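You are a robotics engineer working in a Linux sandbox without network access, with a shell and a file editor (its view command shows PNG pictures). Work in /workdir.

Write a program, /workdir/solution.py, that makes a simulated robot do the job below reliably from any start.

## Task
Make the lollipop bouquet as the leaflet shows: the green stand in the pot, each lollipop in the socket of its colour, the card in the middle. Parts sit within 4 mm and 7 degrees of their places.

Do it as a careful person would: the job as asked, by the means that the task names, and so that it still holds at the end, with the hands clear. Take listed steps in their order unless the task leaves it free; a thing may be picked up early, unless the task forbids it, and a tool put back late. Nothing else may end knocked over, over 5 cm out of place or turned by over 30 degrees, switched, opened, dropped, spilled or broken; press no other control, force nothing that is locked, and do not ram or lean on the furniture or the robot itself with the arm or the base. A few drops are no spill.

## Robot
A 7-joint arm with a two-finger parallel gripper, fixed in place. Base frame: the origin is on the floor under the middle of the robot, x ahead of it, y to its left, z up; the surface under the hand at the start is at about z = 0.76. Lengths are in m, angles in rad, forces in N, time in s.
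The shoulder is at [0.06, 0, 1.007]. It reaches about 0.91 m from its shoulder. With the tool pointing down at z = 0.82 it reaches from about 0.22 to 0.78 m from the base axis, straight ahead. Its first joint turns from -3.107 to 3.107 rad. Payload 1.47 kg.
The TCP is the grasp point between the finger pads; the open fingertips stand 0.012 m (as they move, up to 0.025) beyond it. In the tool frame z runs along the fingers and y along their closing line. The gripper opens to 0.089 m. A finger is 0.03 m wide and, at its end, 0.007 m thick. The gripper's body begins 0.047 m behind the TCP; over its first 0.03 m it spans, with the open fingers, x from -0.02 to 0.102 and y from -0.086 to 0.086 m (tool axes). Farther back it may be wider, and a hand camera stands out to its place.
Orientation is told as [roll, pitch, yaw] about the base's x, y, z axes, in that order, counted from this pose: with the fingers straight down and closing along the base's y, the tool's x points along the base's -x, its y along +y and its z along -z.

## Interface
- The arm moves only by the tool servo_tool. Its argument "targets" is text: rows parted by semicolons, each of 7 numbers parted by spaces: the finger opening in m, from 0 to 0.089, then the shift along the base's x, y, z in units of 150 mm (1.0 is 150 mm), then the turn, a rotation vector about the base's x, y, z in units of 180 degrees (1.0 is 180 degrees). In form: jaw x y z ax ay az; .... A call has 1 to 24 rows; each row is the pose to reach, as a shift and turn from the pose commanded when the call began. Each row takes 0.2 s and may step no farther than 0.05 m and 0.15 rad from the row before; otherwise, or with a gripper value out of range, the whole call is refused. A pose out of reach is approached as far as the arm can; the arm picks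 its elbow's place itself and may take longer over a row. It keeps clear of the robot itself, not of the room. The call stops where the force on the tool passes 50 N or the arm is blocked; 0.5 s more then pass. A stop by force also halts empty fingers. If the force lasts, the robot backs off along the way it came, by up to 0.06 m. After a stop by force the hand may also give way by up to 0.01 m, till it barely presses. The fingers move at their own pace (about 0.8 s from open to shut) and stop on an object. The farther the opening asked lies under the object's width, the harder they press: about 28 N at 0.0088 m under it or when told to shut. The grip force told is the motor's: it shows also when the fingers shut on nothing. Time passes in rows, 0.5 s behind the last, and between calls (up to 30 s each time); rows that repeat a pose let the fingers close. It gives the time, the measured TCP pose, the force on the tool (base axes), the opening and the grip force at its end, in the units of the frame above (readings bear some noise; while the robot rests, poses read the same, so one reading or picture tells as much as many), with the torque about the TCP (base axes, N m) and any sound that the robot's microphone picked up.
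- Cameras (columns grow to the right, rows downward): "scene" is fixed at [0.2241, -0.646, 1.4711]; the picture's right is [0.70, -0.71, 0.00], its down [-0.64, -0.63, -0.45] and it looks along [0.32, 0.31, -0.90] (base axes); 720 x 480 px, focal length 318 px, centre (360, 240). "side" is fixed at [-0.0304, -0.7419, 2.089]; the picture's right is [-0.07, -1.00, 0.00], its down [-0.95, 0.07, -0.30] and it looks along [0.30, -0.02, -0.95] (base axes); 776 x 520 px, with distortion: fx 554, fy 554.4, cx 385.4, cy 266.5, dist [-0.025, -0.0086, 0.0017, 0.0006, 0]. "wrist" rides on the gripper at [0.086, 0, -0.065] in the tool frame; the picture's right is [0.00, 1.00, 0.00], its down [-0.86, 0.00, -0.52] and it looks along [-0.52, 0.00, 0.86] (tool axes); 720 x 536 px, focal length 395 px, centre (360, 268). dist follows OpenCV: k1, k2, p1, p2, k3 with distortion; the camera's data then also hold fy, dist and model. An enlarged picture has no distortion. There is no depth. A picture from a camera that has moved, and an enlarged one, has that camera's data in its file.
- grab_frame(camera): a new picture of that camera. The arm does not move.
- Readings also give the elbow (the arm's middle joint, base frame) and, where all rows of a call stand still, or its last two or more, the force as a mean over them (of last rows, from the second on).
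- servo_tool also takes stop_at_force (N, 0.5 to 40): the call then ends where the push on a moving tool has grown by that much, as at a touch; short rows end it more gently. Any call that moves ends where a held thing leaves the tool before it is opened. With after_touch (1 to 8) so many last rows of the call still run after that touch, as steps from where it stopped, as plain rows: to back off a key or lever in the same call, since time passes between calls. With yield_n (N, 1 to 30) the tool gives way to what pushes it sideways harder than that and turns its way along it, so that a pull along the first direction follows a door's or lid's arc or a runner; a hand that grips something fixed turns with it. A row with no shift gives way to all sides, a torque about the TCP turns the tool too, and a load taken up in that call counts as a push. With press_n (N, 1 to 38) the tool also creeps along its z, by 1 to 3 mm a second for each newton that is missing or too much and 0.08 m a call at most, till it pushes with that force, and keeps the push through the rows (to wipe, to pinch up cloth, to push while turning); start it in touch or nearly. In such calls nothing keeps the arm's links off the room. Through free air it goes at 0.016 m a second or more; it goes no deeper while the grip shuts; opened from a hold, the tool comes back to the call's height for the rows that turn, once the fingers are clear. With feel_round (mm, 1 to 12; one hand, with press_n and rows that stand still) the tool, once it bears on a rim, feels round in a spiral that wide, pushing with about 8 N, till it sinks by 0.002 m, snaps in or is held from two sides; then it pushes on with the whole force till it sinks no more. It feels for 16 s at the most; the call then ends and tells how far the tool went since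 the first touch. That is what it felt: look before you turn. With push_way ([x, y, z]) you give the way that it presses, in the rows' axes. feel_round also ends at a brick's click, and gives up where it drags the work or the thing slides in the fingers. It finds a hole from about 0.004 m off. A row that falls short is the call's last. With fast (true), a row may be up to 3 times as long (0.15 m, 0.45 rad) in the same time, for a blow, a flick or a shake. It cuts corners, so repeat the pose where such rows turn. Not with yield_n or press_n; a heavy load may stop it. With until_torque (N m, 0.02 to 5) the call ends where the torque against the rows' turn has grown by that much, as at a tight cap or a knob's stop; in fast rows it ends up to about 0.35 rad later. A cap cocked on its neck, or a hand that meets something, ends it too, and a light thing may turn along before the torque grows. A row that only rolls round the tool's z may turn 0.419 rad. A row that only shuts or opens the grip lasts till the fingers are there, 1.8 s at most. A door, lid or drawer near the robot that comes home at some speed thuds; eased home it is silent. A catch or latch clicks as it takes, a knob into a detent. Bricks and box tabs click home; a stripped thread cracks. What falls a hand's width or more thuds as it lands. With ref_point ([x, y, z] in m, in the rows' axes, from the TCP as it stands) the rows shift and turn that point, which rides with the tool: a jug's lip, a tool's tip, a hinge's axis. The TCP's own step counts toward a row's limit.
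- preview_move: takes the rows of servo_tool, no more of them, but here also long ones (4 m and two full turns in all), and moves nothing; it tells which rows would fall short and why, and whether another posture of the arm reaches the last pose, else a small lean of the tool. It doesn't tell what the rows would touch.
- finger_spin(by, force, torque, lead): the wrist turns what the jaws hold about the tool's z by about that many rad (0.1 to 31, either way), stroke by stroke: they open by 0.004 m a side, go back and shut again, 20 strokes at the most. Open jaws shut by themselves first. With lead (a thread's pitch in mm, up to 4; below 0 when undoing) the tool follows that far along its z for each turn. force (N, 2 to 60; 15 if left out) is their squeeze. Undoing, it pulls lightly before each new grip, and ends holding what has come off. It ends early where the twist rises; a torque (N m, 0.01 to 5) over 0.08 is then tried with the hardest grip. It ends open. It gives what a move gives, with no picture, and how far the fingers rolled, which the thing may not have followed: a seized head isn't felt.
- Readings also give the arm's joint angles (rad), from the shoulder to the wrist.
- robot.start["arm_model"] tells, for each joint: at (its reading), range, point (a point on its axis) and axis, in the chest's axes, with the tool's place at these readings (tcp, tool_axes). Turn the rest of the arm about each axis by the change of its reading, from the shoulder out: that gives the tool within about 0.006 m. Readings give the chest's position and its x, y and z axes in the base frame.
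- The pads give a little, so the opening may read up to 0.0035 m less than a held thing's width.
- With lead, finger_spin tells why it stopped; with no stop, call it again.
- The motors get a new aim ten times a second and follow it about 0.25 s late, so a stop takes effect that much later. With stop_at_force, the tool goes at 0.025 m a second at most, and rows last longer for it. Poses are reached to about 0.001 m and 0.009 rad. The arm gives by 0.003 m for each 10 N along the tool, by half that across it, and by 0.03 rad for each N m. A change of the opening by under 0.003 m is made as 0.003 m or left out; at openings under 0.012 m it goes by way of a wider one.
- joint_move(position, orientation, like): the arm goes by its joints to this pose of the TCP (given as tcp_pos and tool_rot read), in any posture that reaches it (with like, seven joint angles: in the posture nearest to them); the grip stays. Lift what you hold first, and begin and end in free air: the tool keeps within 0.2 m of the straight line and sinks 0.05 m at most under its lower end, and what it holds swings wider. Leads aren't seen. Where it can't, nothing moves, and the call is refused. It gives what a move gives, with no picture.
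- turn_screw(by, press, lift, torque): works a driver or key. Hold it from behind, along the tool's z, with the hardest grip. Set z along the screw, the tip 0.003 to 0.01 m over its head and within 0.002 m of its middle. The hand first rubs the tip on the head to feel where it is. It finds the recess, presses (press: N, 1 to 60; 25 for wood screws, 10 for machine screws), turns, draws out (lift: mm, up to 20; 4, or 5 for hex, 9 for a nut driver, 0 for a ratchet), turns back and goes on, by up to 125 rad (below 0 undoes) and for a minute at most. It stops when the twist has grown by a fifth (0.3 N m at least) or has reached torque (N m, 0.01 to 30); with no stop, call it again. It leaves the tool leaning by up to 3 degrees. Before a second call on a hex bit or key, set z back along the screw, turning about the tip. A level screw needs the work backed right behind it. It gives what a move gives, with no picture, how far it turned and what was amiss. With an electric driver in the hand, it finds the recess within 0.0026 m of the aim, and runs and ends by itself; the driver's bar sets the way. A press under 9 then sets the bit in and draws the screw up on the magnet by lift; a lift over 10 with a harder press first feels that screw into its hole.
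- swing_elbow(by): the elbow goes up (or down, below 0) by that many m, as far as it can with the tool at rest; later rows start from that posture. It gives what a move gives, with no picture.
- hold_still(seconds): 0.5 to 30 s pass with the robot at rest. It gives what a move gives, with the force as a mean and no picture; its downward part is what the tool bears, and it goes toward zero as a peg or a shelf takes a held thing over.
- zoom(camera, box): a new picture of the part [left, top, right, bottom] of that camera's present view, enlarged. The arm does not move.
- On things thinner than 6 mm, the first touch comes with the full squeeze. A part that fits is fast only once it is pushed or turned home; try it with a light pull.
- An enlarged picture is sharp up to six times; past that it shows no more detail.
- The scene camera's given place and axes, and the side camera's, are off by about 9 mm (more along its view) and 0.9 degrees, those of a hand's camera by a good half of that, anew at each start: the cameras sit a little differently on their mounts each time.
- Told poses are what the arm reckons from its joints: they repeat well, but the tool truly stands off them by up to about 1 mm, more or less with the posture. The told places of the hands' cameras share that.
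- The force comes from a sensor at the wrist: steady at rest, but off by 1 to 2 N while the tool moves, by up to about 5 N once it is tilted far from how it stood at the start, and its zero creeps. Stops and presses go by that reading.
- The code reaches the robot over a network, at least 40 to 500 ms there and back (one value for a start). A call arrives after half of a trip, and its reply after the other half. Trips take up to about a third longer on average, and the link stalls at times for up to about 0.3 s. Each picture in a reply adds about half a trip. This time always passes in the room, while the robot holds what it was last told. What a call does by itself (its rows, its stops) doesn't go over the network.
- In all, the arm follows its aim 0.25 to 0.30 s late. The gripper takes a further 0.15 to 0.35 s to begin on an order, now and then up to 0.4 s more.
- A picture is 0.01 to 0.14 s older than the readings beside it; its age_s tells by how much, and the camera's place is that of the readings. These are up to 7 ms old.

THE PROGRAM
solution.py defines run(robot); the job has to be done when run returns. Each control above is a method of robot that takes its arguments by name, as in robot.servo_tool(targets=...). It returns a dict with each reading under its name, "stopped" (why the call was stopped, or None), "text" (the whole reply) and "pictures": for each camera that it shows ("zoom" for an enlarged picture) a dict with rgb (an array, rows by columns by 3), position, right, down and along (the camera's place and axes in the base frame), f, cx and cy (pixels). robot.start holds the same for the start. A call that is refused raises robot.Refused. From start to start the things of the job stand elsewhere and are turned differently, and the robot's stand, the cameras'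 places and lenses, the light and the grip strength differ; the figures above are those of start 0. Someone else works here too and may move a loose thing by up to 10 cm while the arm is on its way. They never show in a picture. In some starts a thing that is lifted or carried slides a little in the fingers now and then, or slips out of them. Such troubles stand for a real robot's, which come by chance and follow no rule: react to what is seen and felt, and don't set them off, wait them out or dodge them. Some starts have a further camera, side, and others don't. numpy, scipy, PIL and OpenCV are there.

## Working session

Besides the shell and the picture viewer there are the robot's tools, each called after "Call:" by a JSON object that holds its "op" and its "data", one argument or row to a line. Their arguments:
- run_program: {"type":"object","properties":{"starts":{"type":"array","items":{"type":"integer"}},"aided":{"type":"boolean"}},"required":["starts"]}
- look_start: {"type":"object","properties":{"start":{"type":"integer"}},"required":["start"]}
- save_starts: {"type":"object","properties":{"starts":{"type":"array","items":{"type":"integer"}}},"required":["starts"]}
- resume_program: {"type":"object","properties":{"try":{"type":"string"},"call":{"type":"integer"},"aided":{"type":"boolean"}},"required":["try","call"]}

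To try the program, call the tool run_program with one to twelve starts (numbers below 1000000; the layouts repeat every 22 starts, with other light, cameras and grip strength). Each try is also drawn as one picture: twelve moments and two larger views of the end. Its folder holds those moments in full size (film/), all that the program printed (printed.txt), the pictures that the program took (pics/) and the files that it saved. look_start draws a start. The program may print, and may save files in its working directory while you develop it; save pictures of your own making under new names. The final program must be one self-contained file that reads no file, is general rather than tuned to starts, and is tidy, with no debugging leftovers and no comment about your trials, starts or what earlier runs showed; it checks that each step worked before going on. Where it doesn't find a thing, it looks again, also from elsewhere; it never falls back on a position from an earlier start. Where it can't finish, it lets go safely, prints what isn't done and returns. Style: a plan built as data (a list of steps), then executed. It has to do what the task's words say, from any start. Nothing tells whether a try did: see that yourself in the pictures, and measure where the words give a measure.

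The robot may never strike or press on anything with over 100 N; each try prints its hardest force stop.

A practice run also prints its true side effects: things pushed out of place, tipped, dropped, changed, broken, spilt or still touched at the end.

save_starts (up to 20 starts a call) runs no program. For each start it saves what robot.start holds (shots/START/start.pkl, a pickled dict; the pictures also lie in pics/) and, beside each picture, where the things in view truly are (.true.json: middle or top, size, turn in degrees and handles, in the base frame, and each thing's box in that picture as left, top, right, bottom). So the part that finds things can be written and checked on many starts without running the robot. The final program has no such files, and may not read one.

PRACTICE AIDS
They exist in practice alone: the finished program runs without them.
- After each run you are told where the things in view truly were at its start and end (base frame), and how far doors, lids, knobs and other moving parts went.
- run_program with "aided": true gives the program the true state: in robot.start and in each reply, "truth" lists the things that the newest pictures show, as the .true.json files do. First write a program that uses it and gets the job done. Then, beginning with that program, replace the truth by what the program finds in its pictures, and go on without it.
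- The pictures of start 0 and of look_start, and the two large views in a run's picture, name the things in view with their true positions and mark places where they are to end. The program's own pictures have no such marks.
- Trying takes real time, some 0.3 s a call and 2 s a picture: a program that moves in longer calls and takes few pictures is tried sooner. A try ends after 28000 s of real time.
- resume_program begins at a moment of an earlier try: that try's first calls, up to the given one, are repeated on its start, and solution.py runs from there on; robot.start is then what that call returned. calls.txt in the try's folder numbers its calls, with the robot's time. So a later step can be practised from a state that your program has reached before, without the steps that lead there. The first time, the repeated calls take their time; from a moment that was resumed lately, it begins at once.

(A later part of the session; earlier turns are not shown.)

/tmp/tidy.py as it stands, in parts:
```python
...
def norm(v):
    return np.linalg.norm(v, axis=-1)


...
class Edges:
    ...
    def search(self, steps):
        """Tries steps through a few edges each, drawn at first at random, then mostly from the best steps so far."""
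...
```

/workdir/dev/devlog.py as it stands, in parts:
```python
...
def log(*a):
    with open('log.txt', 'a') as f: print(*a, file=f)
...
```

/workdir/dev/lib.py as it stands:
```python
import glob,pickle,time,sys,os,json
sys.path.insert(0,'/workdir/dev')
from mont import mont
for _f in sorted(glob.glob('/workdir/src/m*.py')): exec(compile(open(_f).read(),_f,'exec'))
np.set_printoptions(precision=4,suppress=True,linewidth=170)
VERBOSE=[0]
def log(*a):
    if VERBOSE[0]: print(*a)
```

Call:
{"op": "run_program", "data": {
  "starts": [97,119,89,90,92,99,96,113]
}}

```text
start 97: the program ran to its end; ended at 649 s after 360 calls; force stops 0; side effects: none; picture: runs/029_start97/film.png
truly, at the start (base frame, m): pink flower pot middle [0.496, 0.197, 0.802], turned 146.0 degrees; green stand middle [0.656, 0.112, 0.801], turned -33.0 degrees; red lollipop middle [0.395, 0.121, 0.774], turned 70.0 degrees; yellow lollipop middle [0.378, 0.222, 0.789], turned -132.0 degrees; blue lollipop middle [0.526, 0.431, 0.794], turned 15.0 degrees; orange lollipop middle [0.331, 0.237, 0.778], turned 52.0 degrees; purple lollipop middle [0.338, 0.499, 0.769], turned -28.0 degrees; round greeting card middle [0.741, 0.061, 0.867], turned -45.0 degrees; lollipop holder middle [0.392, 0.322, 0.784], turned -45.0 degrees
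truly, at the end (base frame, m): pink flower pot middle [0.499, 0.198, 0.802], turned 147.0 degrees; green stand middle [0.499, 0.198, 0.851], turned -33.0 degrees; red lollipop middle [0.476, 0.162, 0.888], turned -24.0 degrees; yellow lollipop middle [0.526, 0.165, 0.888], turned -102.0 degrees; blue lollipop middle [0.539, 0.214, 0.888], turned 81.0 degrees; orange lollipop middle [0.497, 0.241, 0.888], turned 19.0 degrees; purple lollipop middle [0.458, 0.21, 0.888], turned -175.0 degrees; round greeting card middle [0.499, 0.198, 0.917], turned -33.0 degrees; grey work board middle [0.527, 0.188, 0.764], turned -45.0 degrees; lollipop holder middle [0.392, 0.322, 0.784], turned -45.0 degrees; leaflet middle [0.753, 0.343, 0.893], turned -45.0 degrees
truly, parts that move: upper blank right front tab turns from 90 (shut) to 0 (open) degrees: -0 at the start, -0 to -0 on the way, -0 at the end; lower blank right front tab turns from 90 (shut) to 0 (open) degrees: -0 at the start, -0 to -0 on the way, -0 at the end
The bouquet is done.

start 119: the program ran to its end; ended at 612 s after 332 calls; force stops 0; side effects: none; picture: runs/029_start119/film.png
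truly, at the start (base frame, m): pink flower pot middle [0.496, 0.197, 0.802], turned 146.0 degrees; green stand middle [0.656, 0.112, 0.801], turned -33.0 degrees; red lollipop middle [0.395, 0.121, 0.774], turned 70.0 degrees; yellow lollipop middle [0.378, 0.222, 0.789], turned -132.0 degrees; blue lollipop middle [0.526, 0.431, 0.794], turned 15.0 degrees; orange lollipop middle [0.331, 0.237, 0.778], turned 52.0 degrees; purple lollipop middle [0.338, 0.499, 0.769], turned -28.0 degrees; round greeting card middle [0.741, 0.061, 0.867], turned -45.0 degrees; grey work board middle [0.527, 0.188, 0.764], turned -45.0 degrees; card holder middle [0.739, 0.06, 0.784], turned -45.0 degrees
truly, at the end (base frame, m): pink flower pot middle [0.497, 0.197, 0.802], turned 146.0 degrees; green stand middle [0.497, 0.197, 0.851], turned -34.0 degrees; red lollipop middle [0.473, 0.161, 0.888], turned -24.0 degrees; yellow lollipop middle [0.524, 0.163, 0.888], turned -79.0 degrees; blue lollipop middle [0.538, 0.211, 0.888], turned 122.0 degrees; orange lollipop middle [0.496, 0.24, 0.888], turned 11.0 degrees; purple lollipop middle [0.456, 0.209, 0.888], turned 133.0 degrees; round greeting card middle [0.498, 0.197, 0.917], turned -34.0 degrees; grey work board middle [0.527, 0.188, 0.764], turned -45.0 degrees; lollipop holder middle [0.392, 0.322, 0.784], turned -45.0 degrees; leaflet middle [0.753, 0.343, 0.893], turned -45.0 degrees
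truly, parts that move: upper blank right front tab turns from 90 (shut) to 0 (open) degrees: -0 at the start, -0 to -0 on the way, -0 at the end; lower blank right front tab turns from 90 (shut) to 0 (open) degrees: -0 at the start, -0 to -0 on the way, -0 at the end
The bouquet is done.

start 89: the program ran to its end; ended at 518 s after 299 calls; force stops 0; side effects: none; picture: runs/029_start89/film.png
truly, at the start (base frame, m): pink flower pot middle [0.362, -0.569, 0.802], turned 127.0 degrees; green stand middle [0.141, -0.674, 0.801], turned 106.0 degrees; red lollipop middle [0.522, -0.28, 0.774], turned 148.0 degrees; yellow lollipop middle [0.254, -0.529, 0.777], turned 31.0 degrees; blue lollipop middle [0.427, -0.47, 0.778], turned 41.0 degrees; orange lollipop middle [0.296, -0.468, 0.777], turned -147.0 degrees; purple lollipop middle [0.628, -0.407, 0.774], turned -45.0 degrees; round greeting card middle [0.247, -0.768, 0.867], turned -135.0 degrees; grey work board middle [0.373, -0.554, 0.764], turned -135.0 degrees; lollipop holder middle [0.508, -0.419, 0.784], turned -135.0 degrees
truly, at the end (base frame, m): pink flower pot middle [0.362, -0.569, 0.802], turned 127.0 degrees; green stand middle [0.362, -0.569, 0.851], turned -143.0 degrees; red lollipop middle [0.337, -0.534, 0.888], turned 150.0 degrees; yellow lollipop middle [0.322, -0.583, 0.888], turned 119.0 degrees; blue lollipop middle [0.363, -0.612, 0.888], turned 148.0 degrees; orange lollipop middle [0.403, -0.581, 0.888], turned -25.0 degrees; purple lollipop middle [0.387, -0.534, 0.888], turned -69.0 degrees; round greeting card middle [0.363, -0.568, 0.917], turned -143.0 degrees; grey work board middle [0.373, -0.554, 0.764], turned -135.0 degrees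; lollipop holder middle [0.508, -0.419, 0.784], turned -135.0 degrees; leaflet middle [0.545, -0.746, 0.893], turned -135.0 degrees; card holder middle [0.247, -0.766, 0.784], turned -135.0 degrees
The bouquet is done.

start 90: the program ran to its end; ended at 500 s after 295 calls; force stops 0; side effects: none; picture: runs/029_start90/film.png
truly, at the start (base frame, m): pink flower pot middle [0.354, -0.529, 0.802], turned -32.0 degrees; green stand middle [0.203, -0.564, 0.801], turned -173.0 degrees; red lollipop middle [0.678, -0.328, 0.769], turned -134.0 degrees; yellow lollipop middle [0.376, -0.373, 0.778], turned -66.0 degrees; blue lollipop middle [0.47, -0.546, 0.778], turned -59.0 degrees; orange lollipop middle [0.643, -0.41, 0.778], turned 103.0 degrees; purple lollipop middle [0.48, -0.318, 0.778], turned -78.0 degrees; round greeting card middle [0.273, -0.741, 0.867], turned -135.0 degrees
truly, at the end (base frame, m): pink flower pot middle [0.354, -0.529, 0.802], turned -32.0 degrees; green stand middle [0.355, -0.529, 0.851], turned -122.0 degrees; red lollipop middle [0.318, -0.507, 0.888], turned 156.0 degrees; yellow lollipop middle [0.322, -0.557, 0.888], turned 83.0 degrees; blue lollipop middle [0.371, -0.569, 0.888], turned -8.0 degrees; orange lollipop middle [0.398, -0.526, 0.888], turned 37.0 degrees; purple lollipop middle [0.364, -0.487, 0.888], turned -83.0 degrees; round greeting card middle [0.355, -0.528, 0.917], turned -122.0 degrees; grey work board middle [0.4, -0.527, 0.764], turned -135.0 degrees; lollipop holder middle [0.534, -0.392, 0.784], turned -135.0 degrees; card holder middle [0.273, -0.739, 0.784], turned -135.0 degrees
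truly, parts that move: upper blank right front tab turns from 90 (shut) to 0 (open) degrees: -0 at the start, -0 to -0 on the way, -0 at the end; lower blank right front tab turns from 90 (shut) to 0 (open) degrees: -0 at the start, -0 to -0 on the way, -0 at the end
The bouquet is done.

start 92: the program ran to its end; ended at 631 s after 332 calls; force stops 0; side effects: none; picture: runs/029_start92/film.png
truly, at the start (base frame, m): pink flower pot middle [0.417, -0.488, 0.802], turned -68.0 degrees; green stand middle [0.245, -0.683, 0.801], turned 101.0 degrees; red lollipop middle [0.691, -0.213, 0.769], turned -173.0 degrees; yellow lollipop middle [0.597, -0.277, 0.777], turned -61.0 degrees; blue lollipop middle [0.382, -0.591, 0.778], turned -126.0 degrees; orange lollipop middle [0.519, -0.288, 0.773], turned -172.0 degrees; purple lollipop middle [0.518, -0.544, 0.778], turned 163.0 degrees; round greeting card middle [0.344, -0.741, 0.867], turned -135.0 degrees; grey work board middle [0.47, -0.527, 0.764], turned -135.0 degrees; card holder middle [0.343, -0.739, 0.784], turned -135.0 degrees; lollipop holder middle [0.605, -0.392, 0.784], turned -135.0 degrees
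truly, at the end (base frame, m): pink flower pot middle [0.417, -0.488, 0.802], turned -68.0 degrees; green stand middle [0.418, -0.488, 0.851], turned -158.0 degrees; red lollipop middle [0.401, -0.448, 0.888], turned 178.0 degrees; yellow lollipop middle [0.375, -0.492, 0.888], turned 51.0 degrees; blue lollipop middle [0.408, -0.53, 0.888], turned -15.0 degrees; orange lollipop middle [0.455, -0.511, 0.888], turned 61.0 degrees; purple lollipop middle [0.451, -0.461, 0.888], turned -54.0 degrees; round greeting card middle [0.417, -0.488, 0.917], turned -158.0 degrees; grey work board middle [0.47, -0.527, 0.764], turned -135.0 degrees; lollipop holder middle [0.605, -0.392, 0.784], turned -135.0 degrees
Trouble with the green stand in the pot: a move was stopped.
Trouble with the yellow lollipop in its socket: the yellow lollipop left the fingers.
The bouquet is done.

start 99: the program ran to its end; ended at 536 s after 302 calls; force stops 0; side effects: none; picture: runs/029_start99/film.png
truly, at the start (base frame, m): pink flower pot middle [0.368, -0.486, 0.802], turned 133.0 degrees; green stand middle [0.219, -0.65, 0.801], turned -118.0 degrees; red lollipop middle [0.62, -0.413, 0.795], turned -94.0 degrees; yellow lollipop middle [0.51, -0.454, 0.778], turned -100.0 degrees; blue lollipop middle [0.426, -0.405, 0.778], turned 78.0 degrees; orange lollipop middle [0.273, -0.535, 0.778], turned -162.0 degrees; purple lollipop middle [0.501, -0.235, 0.773], turned -95.0 degrees; round greeting card middle [0.308, -0.705, 0.867], turned -135.0 degrees; card holder middle [0.308, -0.704, 0.784], turned -135.0 degrees; grey work board middle [0.435, -0.491, 0.764], turned -135.0 degrees
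truly, at the end (base frame, m): pink flower pot middle [0.369, -0.486, 0.802], turned 133.0 degrees; green stand middle [0.369, -0.485, 0.851], turned -137.0 degrees; red lollipop middle [0.339, -0.453, 0.888], turned -91.0 degrees; yellow lollipop middle [0.329, -0.503, 0.888], turned 67.0 degrees; blue lollipop middle [0.374, -0.528, 0.888], turned 129.0 degrees; orange lollipop middle [0.411, -0.493, 0.888], turned -6.0 degrees; purple lollipop middle [0.39, -0.448, 0.888], turned -61.0 degrees; round greeting card middle [0.369, -0.485, 0.917], turned -137.0 degrees; grey work board middle [0.435, -0.491, 0.764], turned -135.0 degrees; lollipop holder middle [0.569, -0.357, 0.784], turned -135.0 degrees; card holder middle [0.308, -0.704, 0.784], turned -135.0 degrees
The bouquet is done.

start 96: the program ran to its end; ended at 839 s after 434 calls; force stops 0; side effects: none; picture: runs/029_start96/film.png
truly, at the start (base frame, m): pink flower pot middle [0.4, -0.503, 0.802], turned -68.0 degrees; green stand middle [0.202, -0.583, 0.801], turned -6.0 degrees; red lollipop middle [0.661, -0.328, 0.774], turned 4.0 degrees; yellow lollipop middle [0.62, -0.273, 0.769], turned -148.0 degrees; blue lollipop middle [0.353, -0.599, 0.778], turned -137.0 degrees; orange lollipop middle [0.325, -0.366, 0.777], turned -111.0 degrees; purple lollipop middle [0.595, -0.413, 0.778], turned -26.0 degrees; round greeting card middle [0.238, -0.706, 0.867], turned -135.0 degrees; grey work board middle [0.364, -0.491, 0.764], turned -135.0 degrees; card holder middle [0.237, -0.704, 0.784], turned -135.0 degrees; lollipop holder middle [0.499, -0.357, 0.784], turned -135.0 degrees
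truly, at the end (base frame, m): pink flower pot middle [0.401, -0.504, 0.802], turned -68.0 degrees; green stand middle [0.401, -0.504, 0.851], turned -158.0 degrees; red lollipop middle [0.385, -0.464, 0.888], turned -14.0 degrees; yellow lollipop middle [0.358, -0.507, 0.888], turned -9.0 degrees; blue lollipop middle [0.39, -0.545, 0.888], turned -2.0 degrees; orange lollipop middle [0.438, -0.526, 0.888], turned 80.0 degrees; purple lollipop middle [0.434, -0.476, 0.888], turned -60.0 degrees; round greeting card middle [0.401, -0.503, 0.917], turned -158.0 degrees; grey work board middle [0.364, -0.491, 0.764], turned -135.0 degrees; lollipop holder middle [0.499, -0.357, 0.784], turned -135.0 degrees; leaflet middle [0.535, -0.694, 0.893], turned -135.0 degrees
truly, parts that move: upper blank right front tab turns from 90 (shut) to 0 (open) degrees: -0 at the start, -0 to -0 on the way, -0 at the end; lower blank right front tab turns from 90 (shut) to 0 (open) degrees: -0 at the start, -0 to -0 on the way, -0 at the end
Trouble with the yellow lollipop in its socket: the yellow lollipop does not go in.
The bouquet is done.

start 113: the program ran to its end; ended at 502 s after 294 calls; force stops 0; side effects: none; picture: runs/029_start113/film.png
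truly, at the start (base frame, m): pink flower pot middle [0.383, -0.535, 0.802], turned 58.0 degrees; green stand middle [0.156, -0.663, 0.801], turned -12.0 degrees; red lollipop middle [0.643, -0.425, 0.773], turned -7.0 degrees; yellow lollipop middle [0.622, -0.511, 0.78], turned 129.0 degrees; blue lollipop middle [0.587, -0.51, 0.777], turned 175.0 degrees; orange lollipop middle [0.357, -0.402, 0.777], turned -107.0 degrees; purple lollipop middle [0.465, -0.328, 0.778], turned -42.0 degrees; round greeting card middle [0.237, -0.776, 0.867], turned -135.0 degrees
truly, at the end (base frame, m): pink flower pot middle [0.383, -0.535, 0.802], turned 58.0 degrees; green stand middle [0.382, -0.535, 0.851], turned -122.0 degrees; red lollipop middle [0.345, -0.513, 0.888], turned -136.0 degrees; yellow lollipop middle [0.349, -0.563, 0.888], turned 141.0 degrees; blue lollipop middle [0.398, -0.575, 0.888], turned -23.0 degrees; orange lollipop middle [0.425, -0.532, 0.888], turned -52.0 degrees; purple lollipop middle [0.392, -0.494, 0.888], turned -83.0 degrees; round greeting card middle [0.382, -0.536, 0.917], turned -122.0 degrees; grey work board middle [0.364, -0.562, 0.764], turned -135.0 degrees; lollipop holder middle [0.499, -0.428, 0.784], turned -135.0 degrees; leaflet middle [0.518, -0.796, 0.893], turned -135.0 degrees
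truly, parts that move: upper blank right front tab turns from 90 (shut) to 0 (open) degrees: -0 at the start, -0 to -0 on the way, -0 at the end; lower blank right front tab turns from 90 (shut) to 0 (open) degrees: -0 at the start, -0 to -0 on the way, -0 at the end
The bouquet is done.
```

```bash
cd /workdir && python3 dev/sum.py '029*' | fold -w 250; n=$(grep -n "a move was stopped" runs/029_start92/log.txt | head -1 | cut -d: -f1); sed -n "$((n-40)),$((n+14))p" runs/029_start92/log.txt | grep -v '^  File\|^    [a-z~^]*[.(~^]' | cut -c1-200
```

```text
029_start113  | yellow>board h1 0.37/-0.24 ok | stand>pot h1 1.0/3.81 ok | red>stand h0 1.0/3.89 ok | yellow>stand h0 1.0/3.34 moved:yellow,5.0 ok | blue>stand h0 0.08/2.6 refit:stand,0.0,1 ok | orange>stand h0 1.0/3.09 ok | purple>stand h0 0.18/3.0 
ok | card>stand h1 1.0/3.05 ok | turn -36.3
029_start119  | blue>board h1 0.59/0.74 ok | stand>pot h1 1.0/3.87 ok | red>stand h0 0.44/3.13 ok | blue>stand h0 1.0/3.92 refit:stand,0.93,14 ok | yellow>board h0 0.34/-0.01 ok | orange>stand h0 0.13/1.34 ok | purple>board h0 1.0/1.42 ok | yellow>st
and h0 0.94/3.44 ok | purple>stand h0 1.0/3.88 ok | card>stand h1 1.0/3.09 ok | turn -35.7
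029_start89  | yellow>board h1 0.7/1.79 ok moved:yellow,6.3 | orange>board h0 1.0/3.53 ok | stand>pot h1 1.0/3.88 ok | yellow>stand h0 1.0/3.42 ok | blue>stand h0 0.19/2.97 ok | orange>stand h0 1.0/3.51 refused refused refused ok | red>stand h0 0.12/
1.73 ok | purple>stand h0 0.33/1.43 ok | card>stand h1 1.0/3.06 ok | turn -36.4
029_start90  | stand>pot h1 1.0/3.95 ok | red>stand h0 1.0/3.87 ok | yellow>stand h0 0.98/3.64 ok | purple>stand h0 1.0/3.85 ok | blue>board h1 0.97/2.45 ok | orange>board h0 0.53/3.21 ok | blue>stand h0 0.94/3.83 ok | orange>stand h0 1.0/3.65 turned
12.7 ok | card>stand h1 1.0/3.07 ok | turn -36.1
029_start92  | stand>pot h1 1.0/3.74 SLIP@60.7 !a move was stopped | stand>pot h1 1.0/3.92 ok | red>stand h0 1.0/3.9 ok | yellow>stand h0 0.94/3.6 SLIP@225.2 !the yellow lollipop left the fingers | blue>stand h0 1.0/3.88 ok | orange>stand h0 1.0/3.82
 ok | purple>stand h0 0.34/3.07 route-9 route-8 refused ok | yellow>stand h0 0.26/2.47 ok | card>stand h1 1.0/3.15 ok | turn -41.8
029_start96  | stand>pot h1 1.0/3.76 ok | blue>stand h0 0.8/3.59 ok | purple>stand h0 0.48/2.62 ok | red>board h0 0.45/3.28 ok | yellow>stand h1 0.79/1.27 SHORT31.5 ok SHORT31.3 ok SHORT31.2 SHORT31.5 SHORT31.8 SHORT31.8 SHORT31.7 SHORT32.1 SHORT31.6
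 SHORT31.5 SHORT31.8 !the yellow lollipop does not go in ok | orange>board h0 1.0/3.08 ok | red>stand h0 1.0/3.87 ok | yellow>stand h0 1.0/3.76 ok | orange>stand h0 0.41/2.92 ok | card>stand h1 1.0/3.05 ok | turn -37.2
029_start97  | blue>board h1 0.52/0.68 refit:blue,0.76,25 turned10.4 ok refit:blue,0.59,68 | blue>board h0 1.0/3.99 ok | stand>pot h1 1.0/3.87 ok | red>stand h0 0.57/3.28 SHORT7.6 ok | blue>stand h0 1.0/3.57 ok | yellow>board h0 0.35/0.02 refit:yello
w,0.49,95 refit:yellow,0.45,97 turned14.8 ok moved:yellow,4.6 | orange>stand h0 0.28/1.51 ok | purple>board h0 0.46/2.43 ok | yellow>stand h0 1.0/3.8 route-8 SHORT3.1 | purple>stand h0 1.0/3.51 moved:purple,5.4 ok | card>stand h1 1.0/3.02 ok | turn -
35.8
029_start99  | blue>board h1 0.35/1.96 turned9.1 ok moved:blue,6.7 | stand>pot h1 1.0/3.95 ok | red>stand h0 0.17/3.11 ok | blue>stand h0 0.92/3.35 ok | orange>stand h0 1.0/3.44 ok | purple>stand h0 1.0/3.03 ok | yellow>board h0 0.7/1.0 route-10 rout
e-11 ok | yellow>stand h0 1.0/3.83 ok | card>stand h1 1.0/3.1 ok | turn -35.3
jump off by 0.03 
  picture 6
    track 0.76 0.77 257 257 0.1
  refit stand 0.76 257 [-0.7 -0.1  0.2] [-0.  0.  0.]
  picture 7
    track 0.74 0.74 504 504 0.2
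  refit stand 0.74 247 [-0.1 -0.1 -0.6] [-0.1  0.1 -0. ]
  picture 8
    track 0.74 0.74 698 698 0.1
  refit stand 0.74 193 [ 0.  -0.1  0.1] [-0.1  0.1 -0. ]
  picture 9
    track 0.77 0.77 177 177 0.0
  held stand 0.77 177 at [ 8.1  0.1 70.5] tip [ 8.1  0.1 70.5] turn [0.  0.1 0.3]
route 3 [46. 47.] 0 0 3
Traceback (most recent call last):
<run_path>.Trouble: a move was stopped

route 0 [-31.  47.] 0.25 0.25 4
jump off by 0.01 
jump off by 0.01 
jump off by 0.03 
jump off by 0.03 
```

```bash
cd /workdir && n=$(grep -n "== carry yellow stand" runs/029_start96/log.txt | head -1 | cut -d: -f1); sed -n "$((n)),$((n+175))p" runs/029_start96/log.txt | grep -v "jump off\|track" | cut -c1-150
```

```text
== carry yellow stand 1 0.014 0.79 1.27
    . 275.4 [ 293.8 -340.6 1043.7] 0.0139 0.0 [-0.4  0.1  0.1]  
route 10 [47. 47.] 0 0 2
    . 277.5 [ 456.5 -305.3  957. ] 0.0139 0.1 [-0.6  0.5  0.1]  
    . 279.8 [ 618.4 -271.7  870.8] 0.0139 0.0 [-0.4  0.3  0.4]  
  picture 42
  refit yellow 0.92 83 [0.4 0.  0.1] [0.  0.1 0. ]
    . 283.4 [ 618.5 -271.9  826.8] 0.0139 0.1 [-0.3  0.4  0.2]  
  picture 43
  refit yellow 0.84 78 [0.1 0.2 0.1] [-0. -0.  0.]
    . 285.4 [ 619.4 -272.8  826.1] 0.0139 0.1 [-0.3  0.4  0.2]  
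    . 289.0 [ 619.2 -271.1  790.8] 0.0139 0.1 [-0.3  0.5  0.3]  
  picture 44
  refit yellow 0.84 56 [0.1 0.1 0.1] [-0.  0.  0.]
    . 291.2 [ 619.2 -271.   790.8] 0.0044 25.5 [-0.3  0.6  0.1]  
    . 295.6 [ 618.8 -271.2  870.5] 0.0044 25.8 [-0.5  0.2 -0.2]  
  picture 45
  held yellow 0.93 31 at [-52.5  -0.2  -0.2] tip [50.7  0.1 43.3] turn [-0.   1.1  0.2]
route 10 [47. 47.] 0.12 0 6
    . 298.4 [ 551.8 -314.4 1006.6] 0.0044 25.5 [-0.3  0.5 -0.1]  
    . 300.3 [ 485.9 -358.3 1023.4] 0.0044 26.0 [-0.5  0.5 -0.2]  
    . 302.2 [ 419.8 -401.9 1040.5] 0.0044 25.8 [-0.5  0.4 -0.1]  
    . 304.1 [ 354.1 -445.3 1056.9] 0.0044 25.7 [-0.4  0.5 -0.5]  
    . 306.1 [ 288.2 -489.8 1074.8] 0.0044 25.8 [-0.3  0.2  0.2]  
    . 307.6 [ 288.7 -489.4  954.3] 0.0044 26.1 [-0.1  0.2  0.4]  
  picture 46
  held yellow 0.93 62 at [-52.7  -0.2   0.1] tip [50.9  0.1 42.8] turn [ 0.   0.5 -0. ]
  refit stand 0.87 140 [-1.9  0.2  0.1] [ 0.  -0.   0.1]
    . 311.9 [ 331.2 -500.5  920. ] 0.0044 25.8 [-0.2  0.1  0.1]  
  picture 47
  held yellow 0.93 62 at [-52.8  -0.1   0.4] tip [50.9  0.  42.6] turn [ 0.   0.3 -0. ]
  refit stand 0.82 101 [-0.4 -0.  -0.1] [-0.  -0.  -0.1]
    . 314.1 [ 331.9 -499.8  919.3] 0.0044 26.3 [-0.2  0.1  0.3]  
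    . 316.1 [ 333.2 -499.8  914.2] 0.0044 26.0 [-0.3  0.4  0.9] stopped in row 6: the force on the tool changed by as much as was asked; the commanded
push yellow short 31.5
  picture 48
  held yellow 0.95 19 at [-52.8  -0.2   0.5] tip [51.1  0.1 42.3] turn [-0.   0.2  0.1]
  refit stand 0.87 89 [-0.3  0.1  0. ] [-0.  -0.   0.2]
  seat yellow [  0.1   0.3 -31.7] [0.  0.  0.1]
    . 318.8 [ 336.5 -501.8  919.2] 0.0044 26.0 [-0.1  0.1 -0.1]  
    . 323.8 [ 347.7 -501.2  883.3] 0.0044 25.4 [-0.3  0.1  0.1]  
push yellow short -2.1
  picture 49
  held yellow 1.0 1 at [-52.8  -0.2   0.5] tip [51.1  0.2 42.3] turn [-0.  0.  0.]
  refit stand 0.85 34 [ 0.7 -0.4 -0. ] [ 0.  0. -0.]
  seat yellow [-6.2  0.6  2.6] [-0.   0.   0.1]
    . 328.4 [ 322.6 -500.7  948.4] 0.0044 25.6 [-0.2  0.2 -0.1]  
route 3 [31. 47.] 0 0 1
    . 329.7 [ 290.4 -489.6  954.2] 0.0044 26.2 [-0.1  0.1  0.1]  
  picture 50
  held yellow 0.93 29 at [-52.9  -0.1   0.6] tip [51.   0.  42.4] turn [ 0.  -0.  -0.1]
  refit stand 0.88 137 [0.5 0.1 0. ] [ 0. -0. -0.]
    . 333.9 [ 331.2 -500.1  919.1] 0.0044 26.2 [-0.2  0.2  0.1]  
  picture 51
  held yellow 0.94 62 at [-52.9  -0.1   0.6] tip [50.7  0.1 43. ] turn [-0.  -0.3  0. ]
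  refit stand 0.81 98 [-0.3 -0.   0.1] [-0.  0.  0.]
    . 336.1 [ 331.  -500.1  919.2] 0.0044 26.0 [-0.3  0.2  0.1]  
    . 338.3 [ 332.5 -500.2  914.2] 0.0044 25.6 [-0.2  0.5  0.5] stopped in row 7: the force on the tool changed by as much as was asked; the commanded
push yellow short 31.3
  picture 52
  held yellow 0.96 20 at [-52.9  -0.2   0.4] tip [50.5  0.1 43.3] turn [-0.  -0.3  0.1]
  refit stand 0.88 89 [-0.1  0.1 -0.1] [-0.  -0.   0.1]
  seat yellow [ -0.3   0.1 -31.8] [-0. -1. -0.]
    . 340.8 [ 334.7 -501.7  918.6] 0.0044 25.4 [-0.3  0.2 -0.1]  
    . 345.7 [ 345.6 -501.   883.6] 0.0044 25.9 [ 1.  -0.3  0.7]  
push yellow short -1.7
  picture 53
  held yellow 0.99 2 at [-52.9  -0.2   0.5] tip [50.5  0.1 43.4] turn [-0. -0.  0.]
  refit stand 0.83 39 [-0.1 -0.8  0. ] [ 0.  -0.  -0.1]
  seat yellow [-5.5 -0.4  1.7] [-0.3  0.   0. ]
    . 350.4 [ 322.2 -500.7  948.3] 0.0044 26.0 [-0.1  0.1 -0.2]  
route 3 [29. 47.] 0 0 1
    . 351.6 [ 289.6 -488.2  953.9] 0.0044 26.4 [-0.2  0.  -0.1]  
  picture 54
  held yellow 0.94 31 at [-52.9  -0.1   0.2] tip [50.1  0.1 44.1] turn [ 0.  -0.5 -0. ]
  refit stand 0.88 138 [ 0.5 -0.1 -0.2] [ 0. -0.  0.]
    . 355.8 [ 330.3 -499.8  919.4] 0.0044 25.8 [-0.4  0.3 -0.1]  
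  picture 55
  held yellow 0.94 62 at [-53.   -0.    0.3] tip [50.1  0.1 44.1] turn [ 0.   0.  -0.1]
  refit stand 0.82 101 [0.1 0.1 0.3] [-0. -0. -0.]
    . 358.0 [ 329.9 -499.6  920.3] 0.0044 25.9 [-0.4  0.4 -0.2]  
    . 360.1 [ 332.  -499.5  914.3] 0.0044 25.8 [-0.5  0.   0.9] stopped in row 6: the force on the tool changed by as much as was asked; the commanded
push yellow short 31.2
  picture 56
  held yellow 0.98 20 at [-52.9  -0.   -0.1] tip [49.7  0.1 44.9] turn [-0.  -0.6 -0. ]
  refit stand 0.83 90 [-1.1  1.1 -0.1] [-0.   0.   0.1]
  seat yellow [  0.2   0.4 -32. ] [-0.  -0.4  0.1]
    . 362.6 [ 330.9 -500.   918.5] 0.0044 25.4 [-0.2  0.1 -0.3]  
    . 364.5 [ 332.2 -500.6  914.3] 0.0044 25.9 [-0.2  0.1  0.7] stopped in row 5: the force on the tool changed by as much as was asked; the commanded
push yellow short 31.5
  picture 57
  held yellow 0.98 22 at [-52.7   0.1   0. ] tip [49.9 -0.  45.1] turn [ 0.  -0.  -0.1]
  refit stand 0.82 92 [-0.1 -0.2 -0. ] [-0.   0.  -0.1]
  seat yellow [ -0.2  -0.7 -31.7] [ 0.1 -0.4  0. ]
    . 367.0 [ 334.  -500.4  918.8] 0.0044 25.3 [-0.2  0.2 -0.1]  
    . 368.9 [ 334.5 -500.9  915.5] 0.0044 25.5 [-0.4  0.   0.9] stopped in row 5: the force on the tool changed by as much as was asked; the commanded
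push yellow short 31.8
  picture 58
  held yellow 0.98 22 at [-52.6   0.1   0.1] tip [50.1 -0.  44.8] turn [0.  0.2 0. ]
  refit stand 0.81 93 [-0.1  0.1  0.1] [ 0.   0.  -0.1]
  seat yellow [ -2.6  -0.2 -31.8] [0.2 0.5 0. ]
    . 371.2 [ 333.3 -500.6  918.9] 0.0044 25.8 [-0.2  0.3  0.1]  
    . 373.6 [ 321.3 -499.8  948.4] 0.0044 25.8 [-0.1  0.3 -0.2]  
route 3 [31. 47.] 0 0 1
    . 374.9 [ 289.8 -489.1  954.4] 0.0044 26.1 [-0.2  0.1 -0.2]  
  picture 59
  held yellow 0.94 62 at [-52.8   0.   -0. ] tip [49.7 -0.  45. ] turn [ 0.  -0.2 -0. ]
  refit stand 0.88 144 [ 0.2  0.1 -0. ] [0.  0.  0.1]
    . 379.1 [ 330.8 -500.4  919.7] 0.0044 25.6 [-0.3  0.1  0. ]  
  picture 60
  held yellow 0.91 62 at [-52.7   0.1  -0.3] tip [49.4 -0.1 45.8] turn [ 0.  -0.6 -0. ]
  refit stand 0.82 103 [-0.3 -0.2  0. ] [-0. -0. -0.]
    . 381.2 [ 331.4 -499.9  920. ] 0.0044 26.2 [-0.3  0.3 -0.2]  
    . 383.3 [ 331.8 -499.5  914.8] 0.0044 26.0 [-0.4  0.1  0.7] stopped in row 6: the force on the tool changed by as much as was asked; the commanded
push yellow short 31.8
  picture 61
  held yellow 0.98 20 at [-52.7   0.   -0.4] tip [49.4  0.1 45.8] turn [-0.1 -0.   0.1]
  refit stand 0.83 90 [0.  0.3 0. ] [-0.  0.  0.]
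  seat yellow [  0.2   0.3 -31.9] [-0.2  0.2  0.1]
    . 385.8 [ 331.6 -500.9  918.9] 0.0044 26.0 [-0.1  0.   0. ]  
    . 387.7 [ 332.7 -500.   914.9] 0.0044 25.7 [-0.7  0.1  0.9] stopped in row 5: the force on the tool changed by as much as was asked; the commanded
push yellow short 31.7
  picture 62
  held yellow 0.95 22 at [-52.7   0.   -0.2] tip [49.7  0.  45.2] turn [0.  0.4 0. ]
  refit stand 0.83 92 [-0.1  0.1 -0.1] [-0.  0.  0.]
  seat yellow [ -0.5   0.2 -31.8] [0.  0.2 0. ]
    . 390.2 [ 333.3 -500.8  919. ] 0.0044 26.3 [-0.3  0.2  0. ]  
```

```bash
cd /workdir && cat > dev/t27.py <<'E'
import glob,re,numpy as np
rows=[]
for d in sorted(glob.glob('/workdir/runs/0[12]*/log.txt')):
    if int(d.split('/')[-2][:3])<18: continue
    for blk in open(d).read().split('== carry ')[1:]:
        w=blk.split()
        if w[1]!='stand' or w[0]=='card': continue
        m=re.search(r'held \w+ \S+ \S+ at \[(.*?)\] tip \[(.*?)\]',blk)
        if not m: continue
        a,t=(np.array(x.split(),float) for x in m.groups())
        ray=t-[86,0,-65]; c=ray@(t-a)/np.linalg.norm(ray)/np.linalg.norm(t-a)
        sh=[float(x) for x in re.findall(r'push \w+ short (\S+)',blk)]
        rows.append((c,w[2],sum(s>20 for s in sh),d.split('/')[-2],w[0]))
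rows.sort()
for r in rows[:22]: print('%.2f'%r[0],*r[1:])
c=np.array([r[0] for r in rows]); n=np.array([r[2] for r in rows])
for lo in np.arange(0,1,.1):
    k=(c>=lo)&(c<lo+.1); print(round(lo,1),k.sum(),(n[k]>0).sum(),n[k].sum())
E
python3 dev/t27.py; n=$(grep -n "== carry stand" runs/029_start92/log.txt | head -1 | cut -d: -f1); sed -n "$((n+18)),$((n+26))p" runs/029_start92/log.txt | cut -c1-200;  grep -n "found stand" runs/029_start92/log.txt; python3 dev/rv.py 029_start92 9 11 12 18
```

```text
0.07 1 0 026_start52 yellow
0.08 1 0 027_start74 yellow
0.08 1 11 029_start96 yellow
0.50 0 0 026_start76 orange
0.50 0 0 023_start54 orange
0.50 0 0 027_start98 orange
0.54 0 0 020_start30 yellow
0.55 0 0 020_start30 purple
0.55 0 0 029_start119 orange
0.55 0 0 018_start9 orange
0.55 0 0 018_start28 red
0.56 0 0 027_start97 blue
0.56 0 0 026_start52 purple
0.56 0 0 027_start74 purple
0.56 0 0 029_start97 orange
0.56 0 0 023_start53 orange
0.56 0 0 026_start67 orange
0.56 0 0 023_start50 orange
0.57 0 0 029_start96 purple
0.57 0 0 027_start72 orange
0.57 0 0 018_start47 blue
0.57 0 0 023_start55 blue
0.0 3 1 11
0.1 0 0 0
0.2 0 0 0
0.3 0 0 0
0.4 1 0 0
0.5 35 1 1
0.6 96 2 4
0.7 87 0 0
0.8 0 0 0
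0.9 0 0 0
  refit stand 0.74 193 [ 0.  -0.1  0.1] [-0.1  0.1 -0. ]
    . 54.1 [ 244.  -682.3  839.5] 0.0182 27.7 [ 0.  -0.3 -0.4]  
    . 58.2 [ 244.8 -681.9  919.9] 0.0182 28.5 [ 0.2 -0.3 -1.1]  
  picture 9
    track 0.77 0.77 177 177 0.0
  held stand 0.77 177 at [ 8.1  0.1 70.5] tip [ 8.1  0.1 70.5] turn [0.  0.1 0.3]
route 3 [46. 47.] 0 0 3
    . 60.7 [ 303.1 -619.   938.4] 0.005 0.2 [ 0.2 -0.3 -0.3] the held thing left the tool; the commanded pose is now the measured one 
Traceback (most recent call last):
50:found stand [269.8 -48.9  -0.1]
184:found stand [182.7 -57.5  -0.5]
218:found stand [182.8 -57.5   0.1]
429:found stand [ 10.3 -64.6  49.7]
840:found stand [ 10.  -64.6  49.8]
947:found stand [  9.7 -64.   49.9]
```

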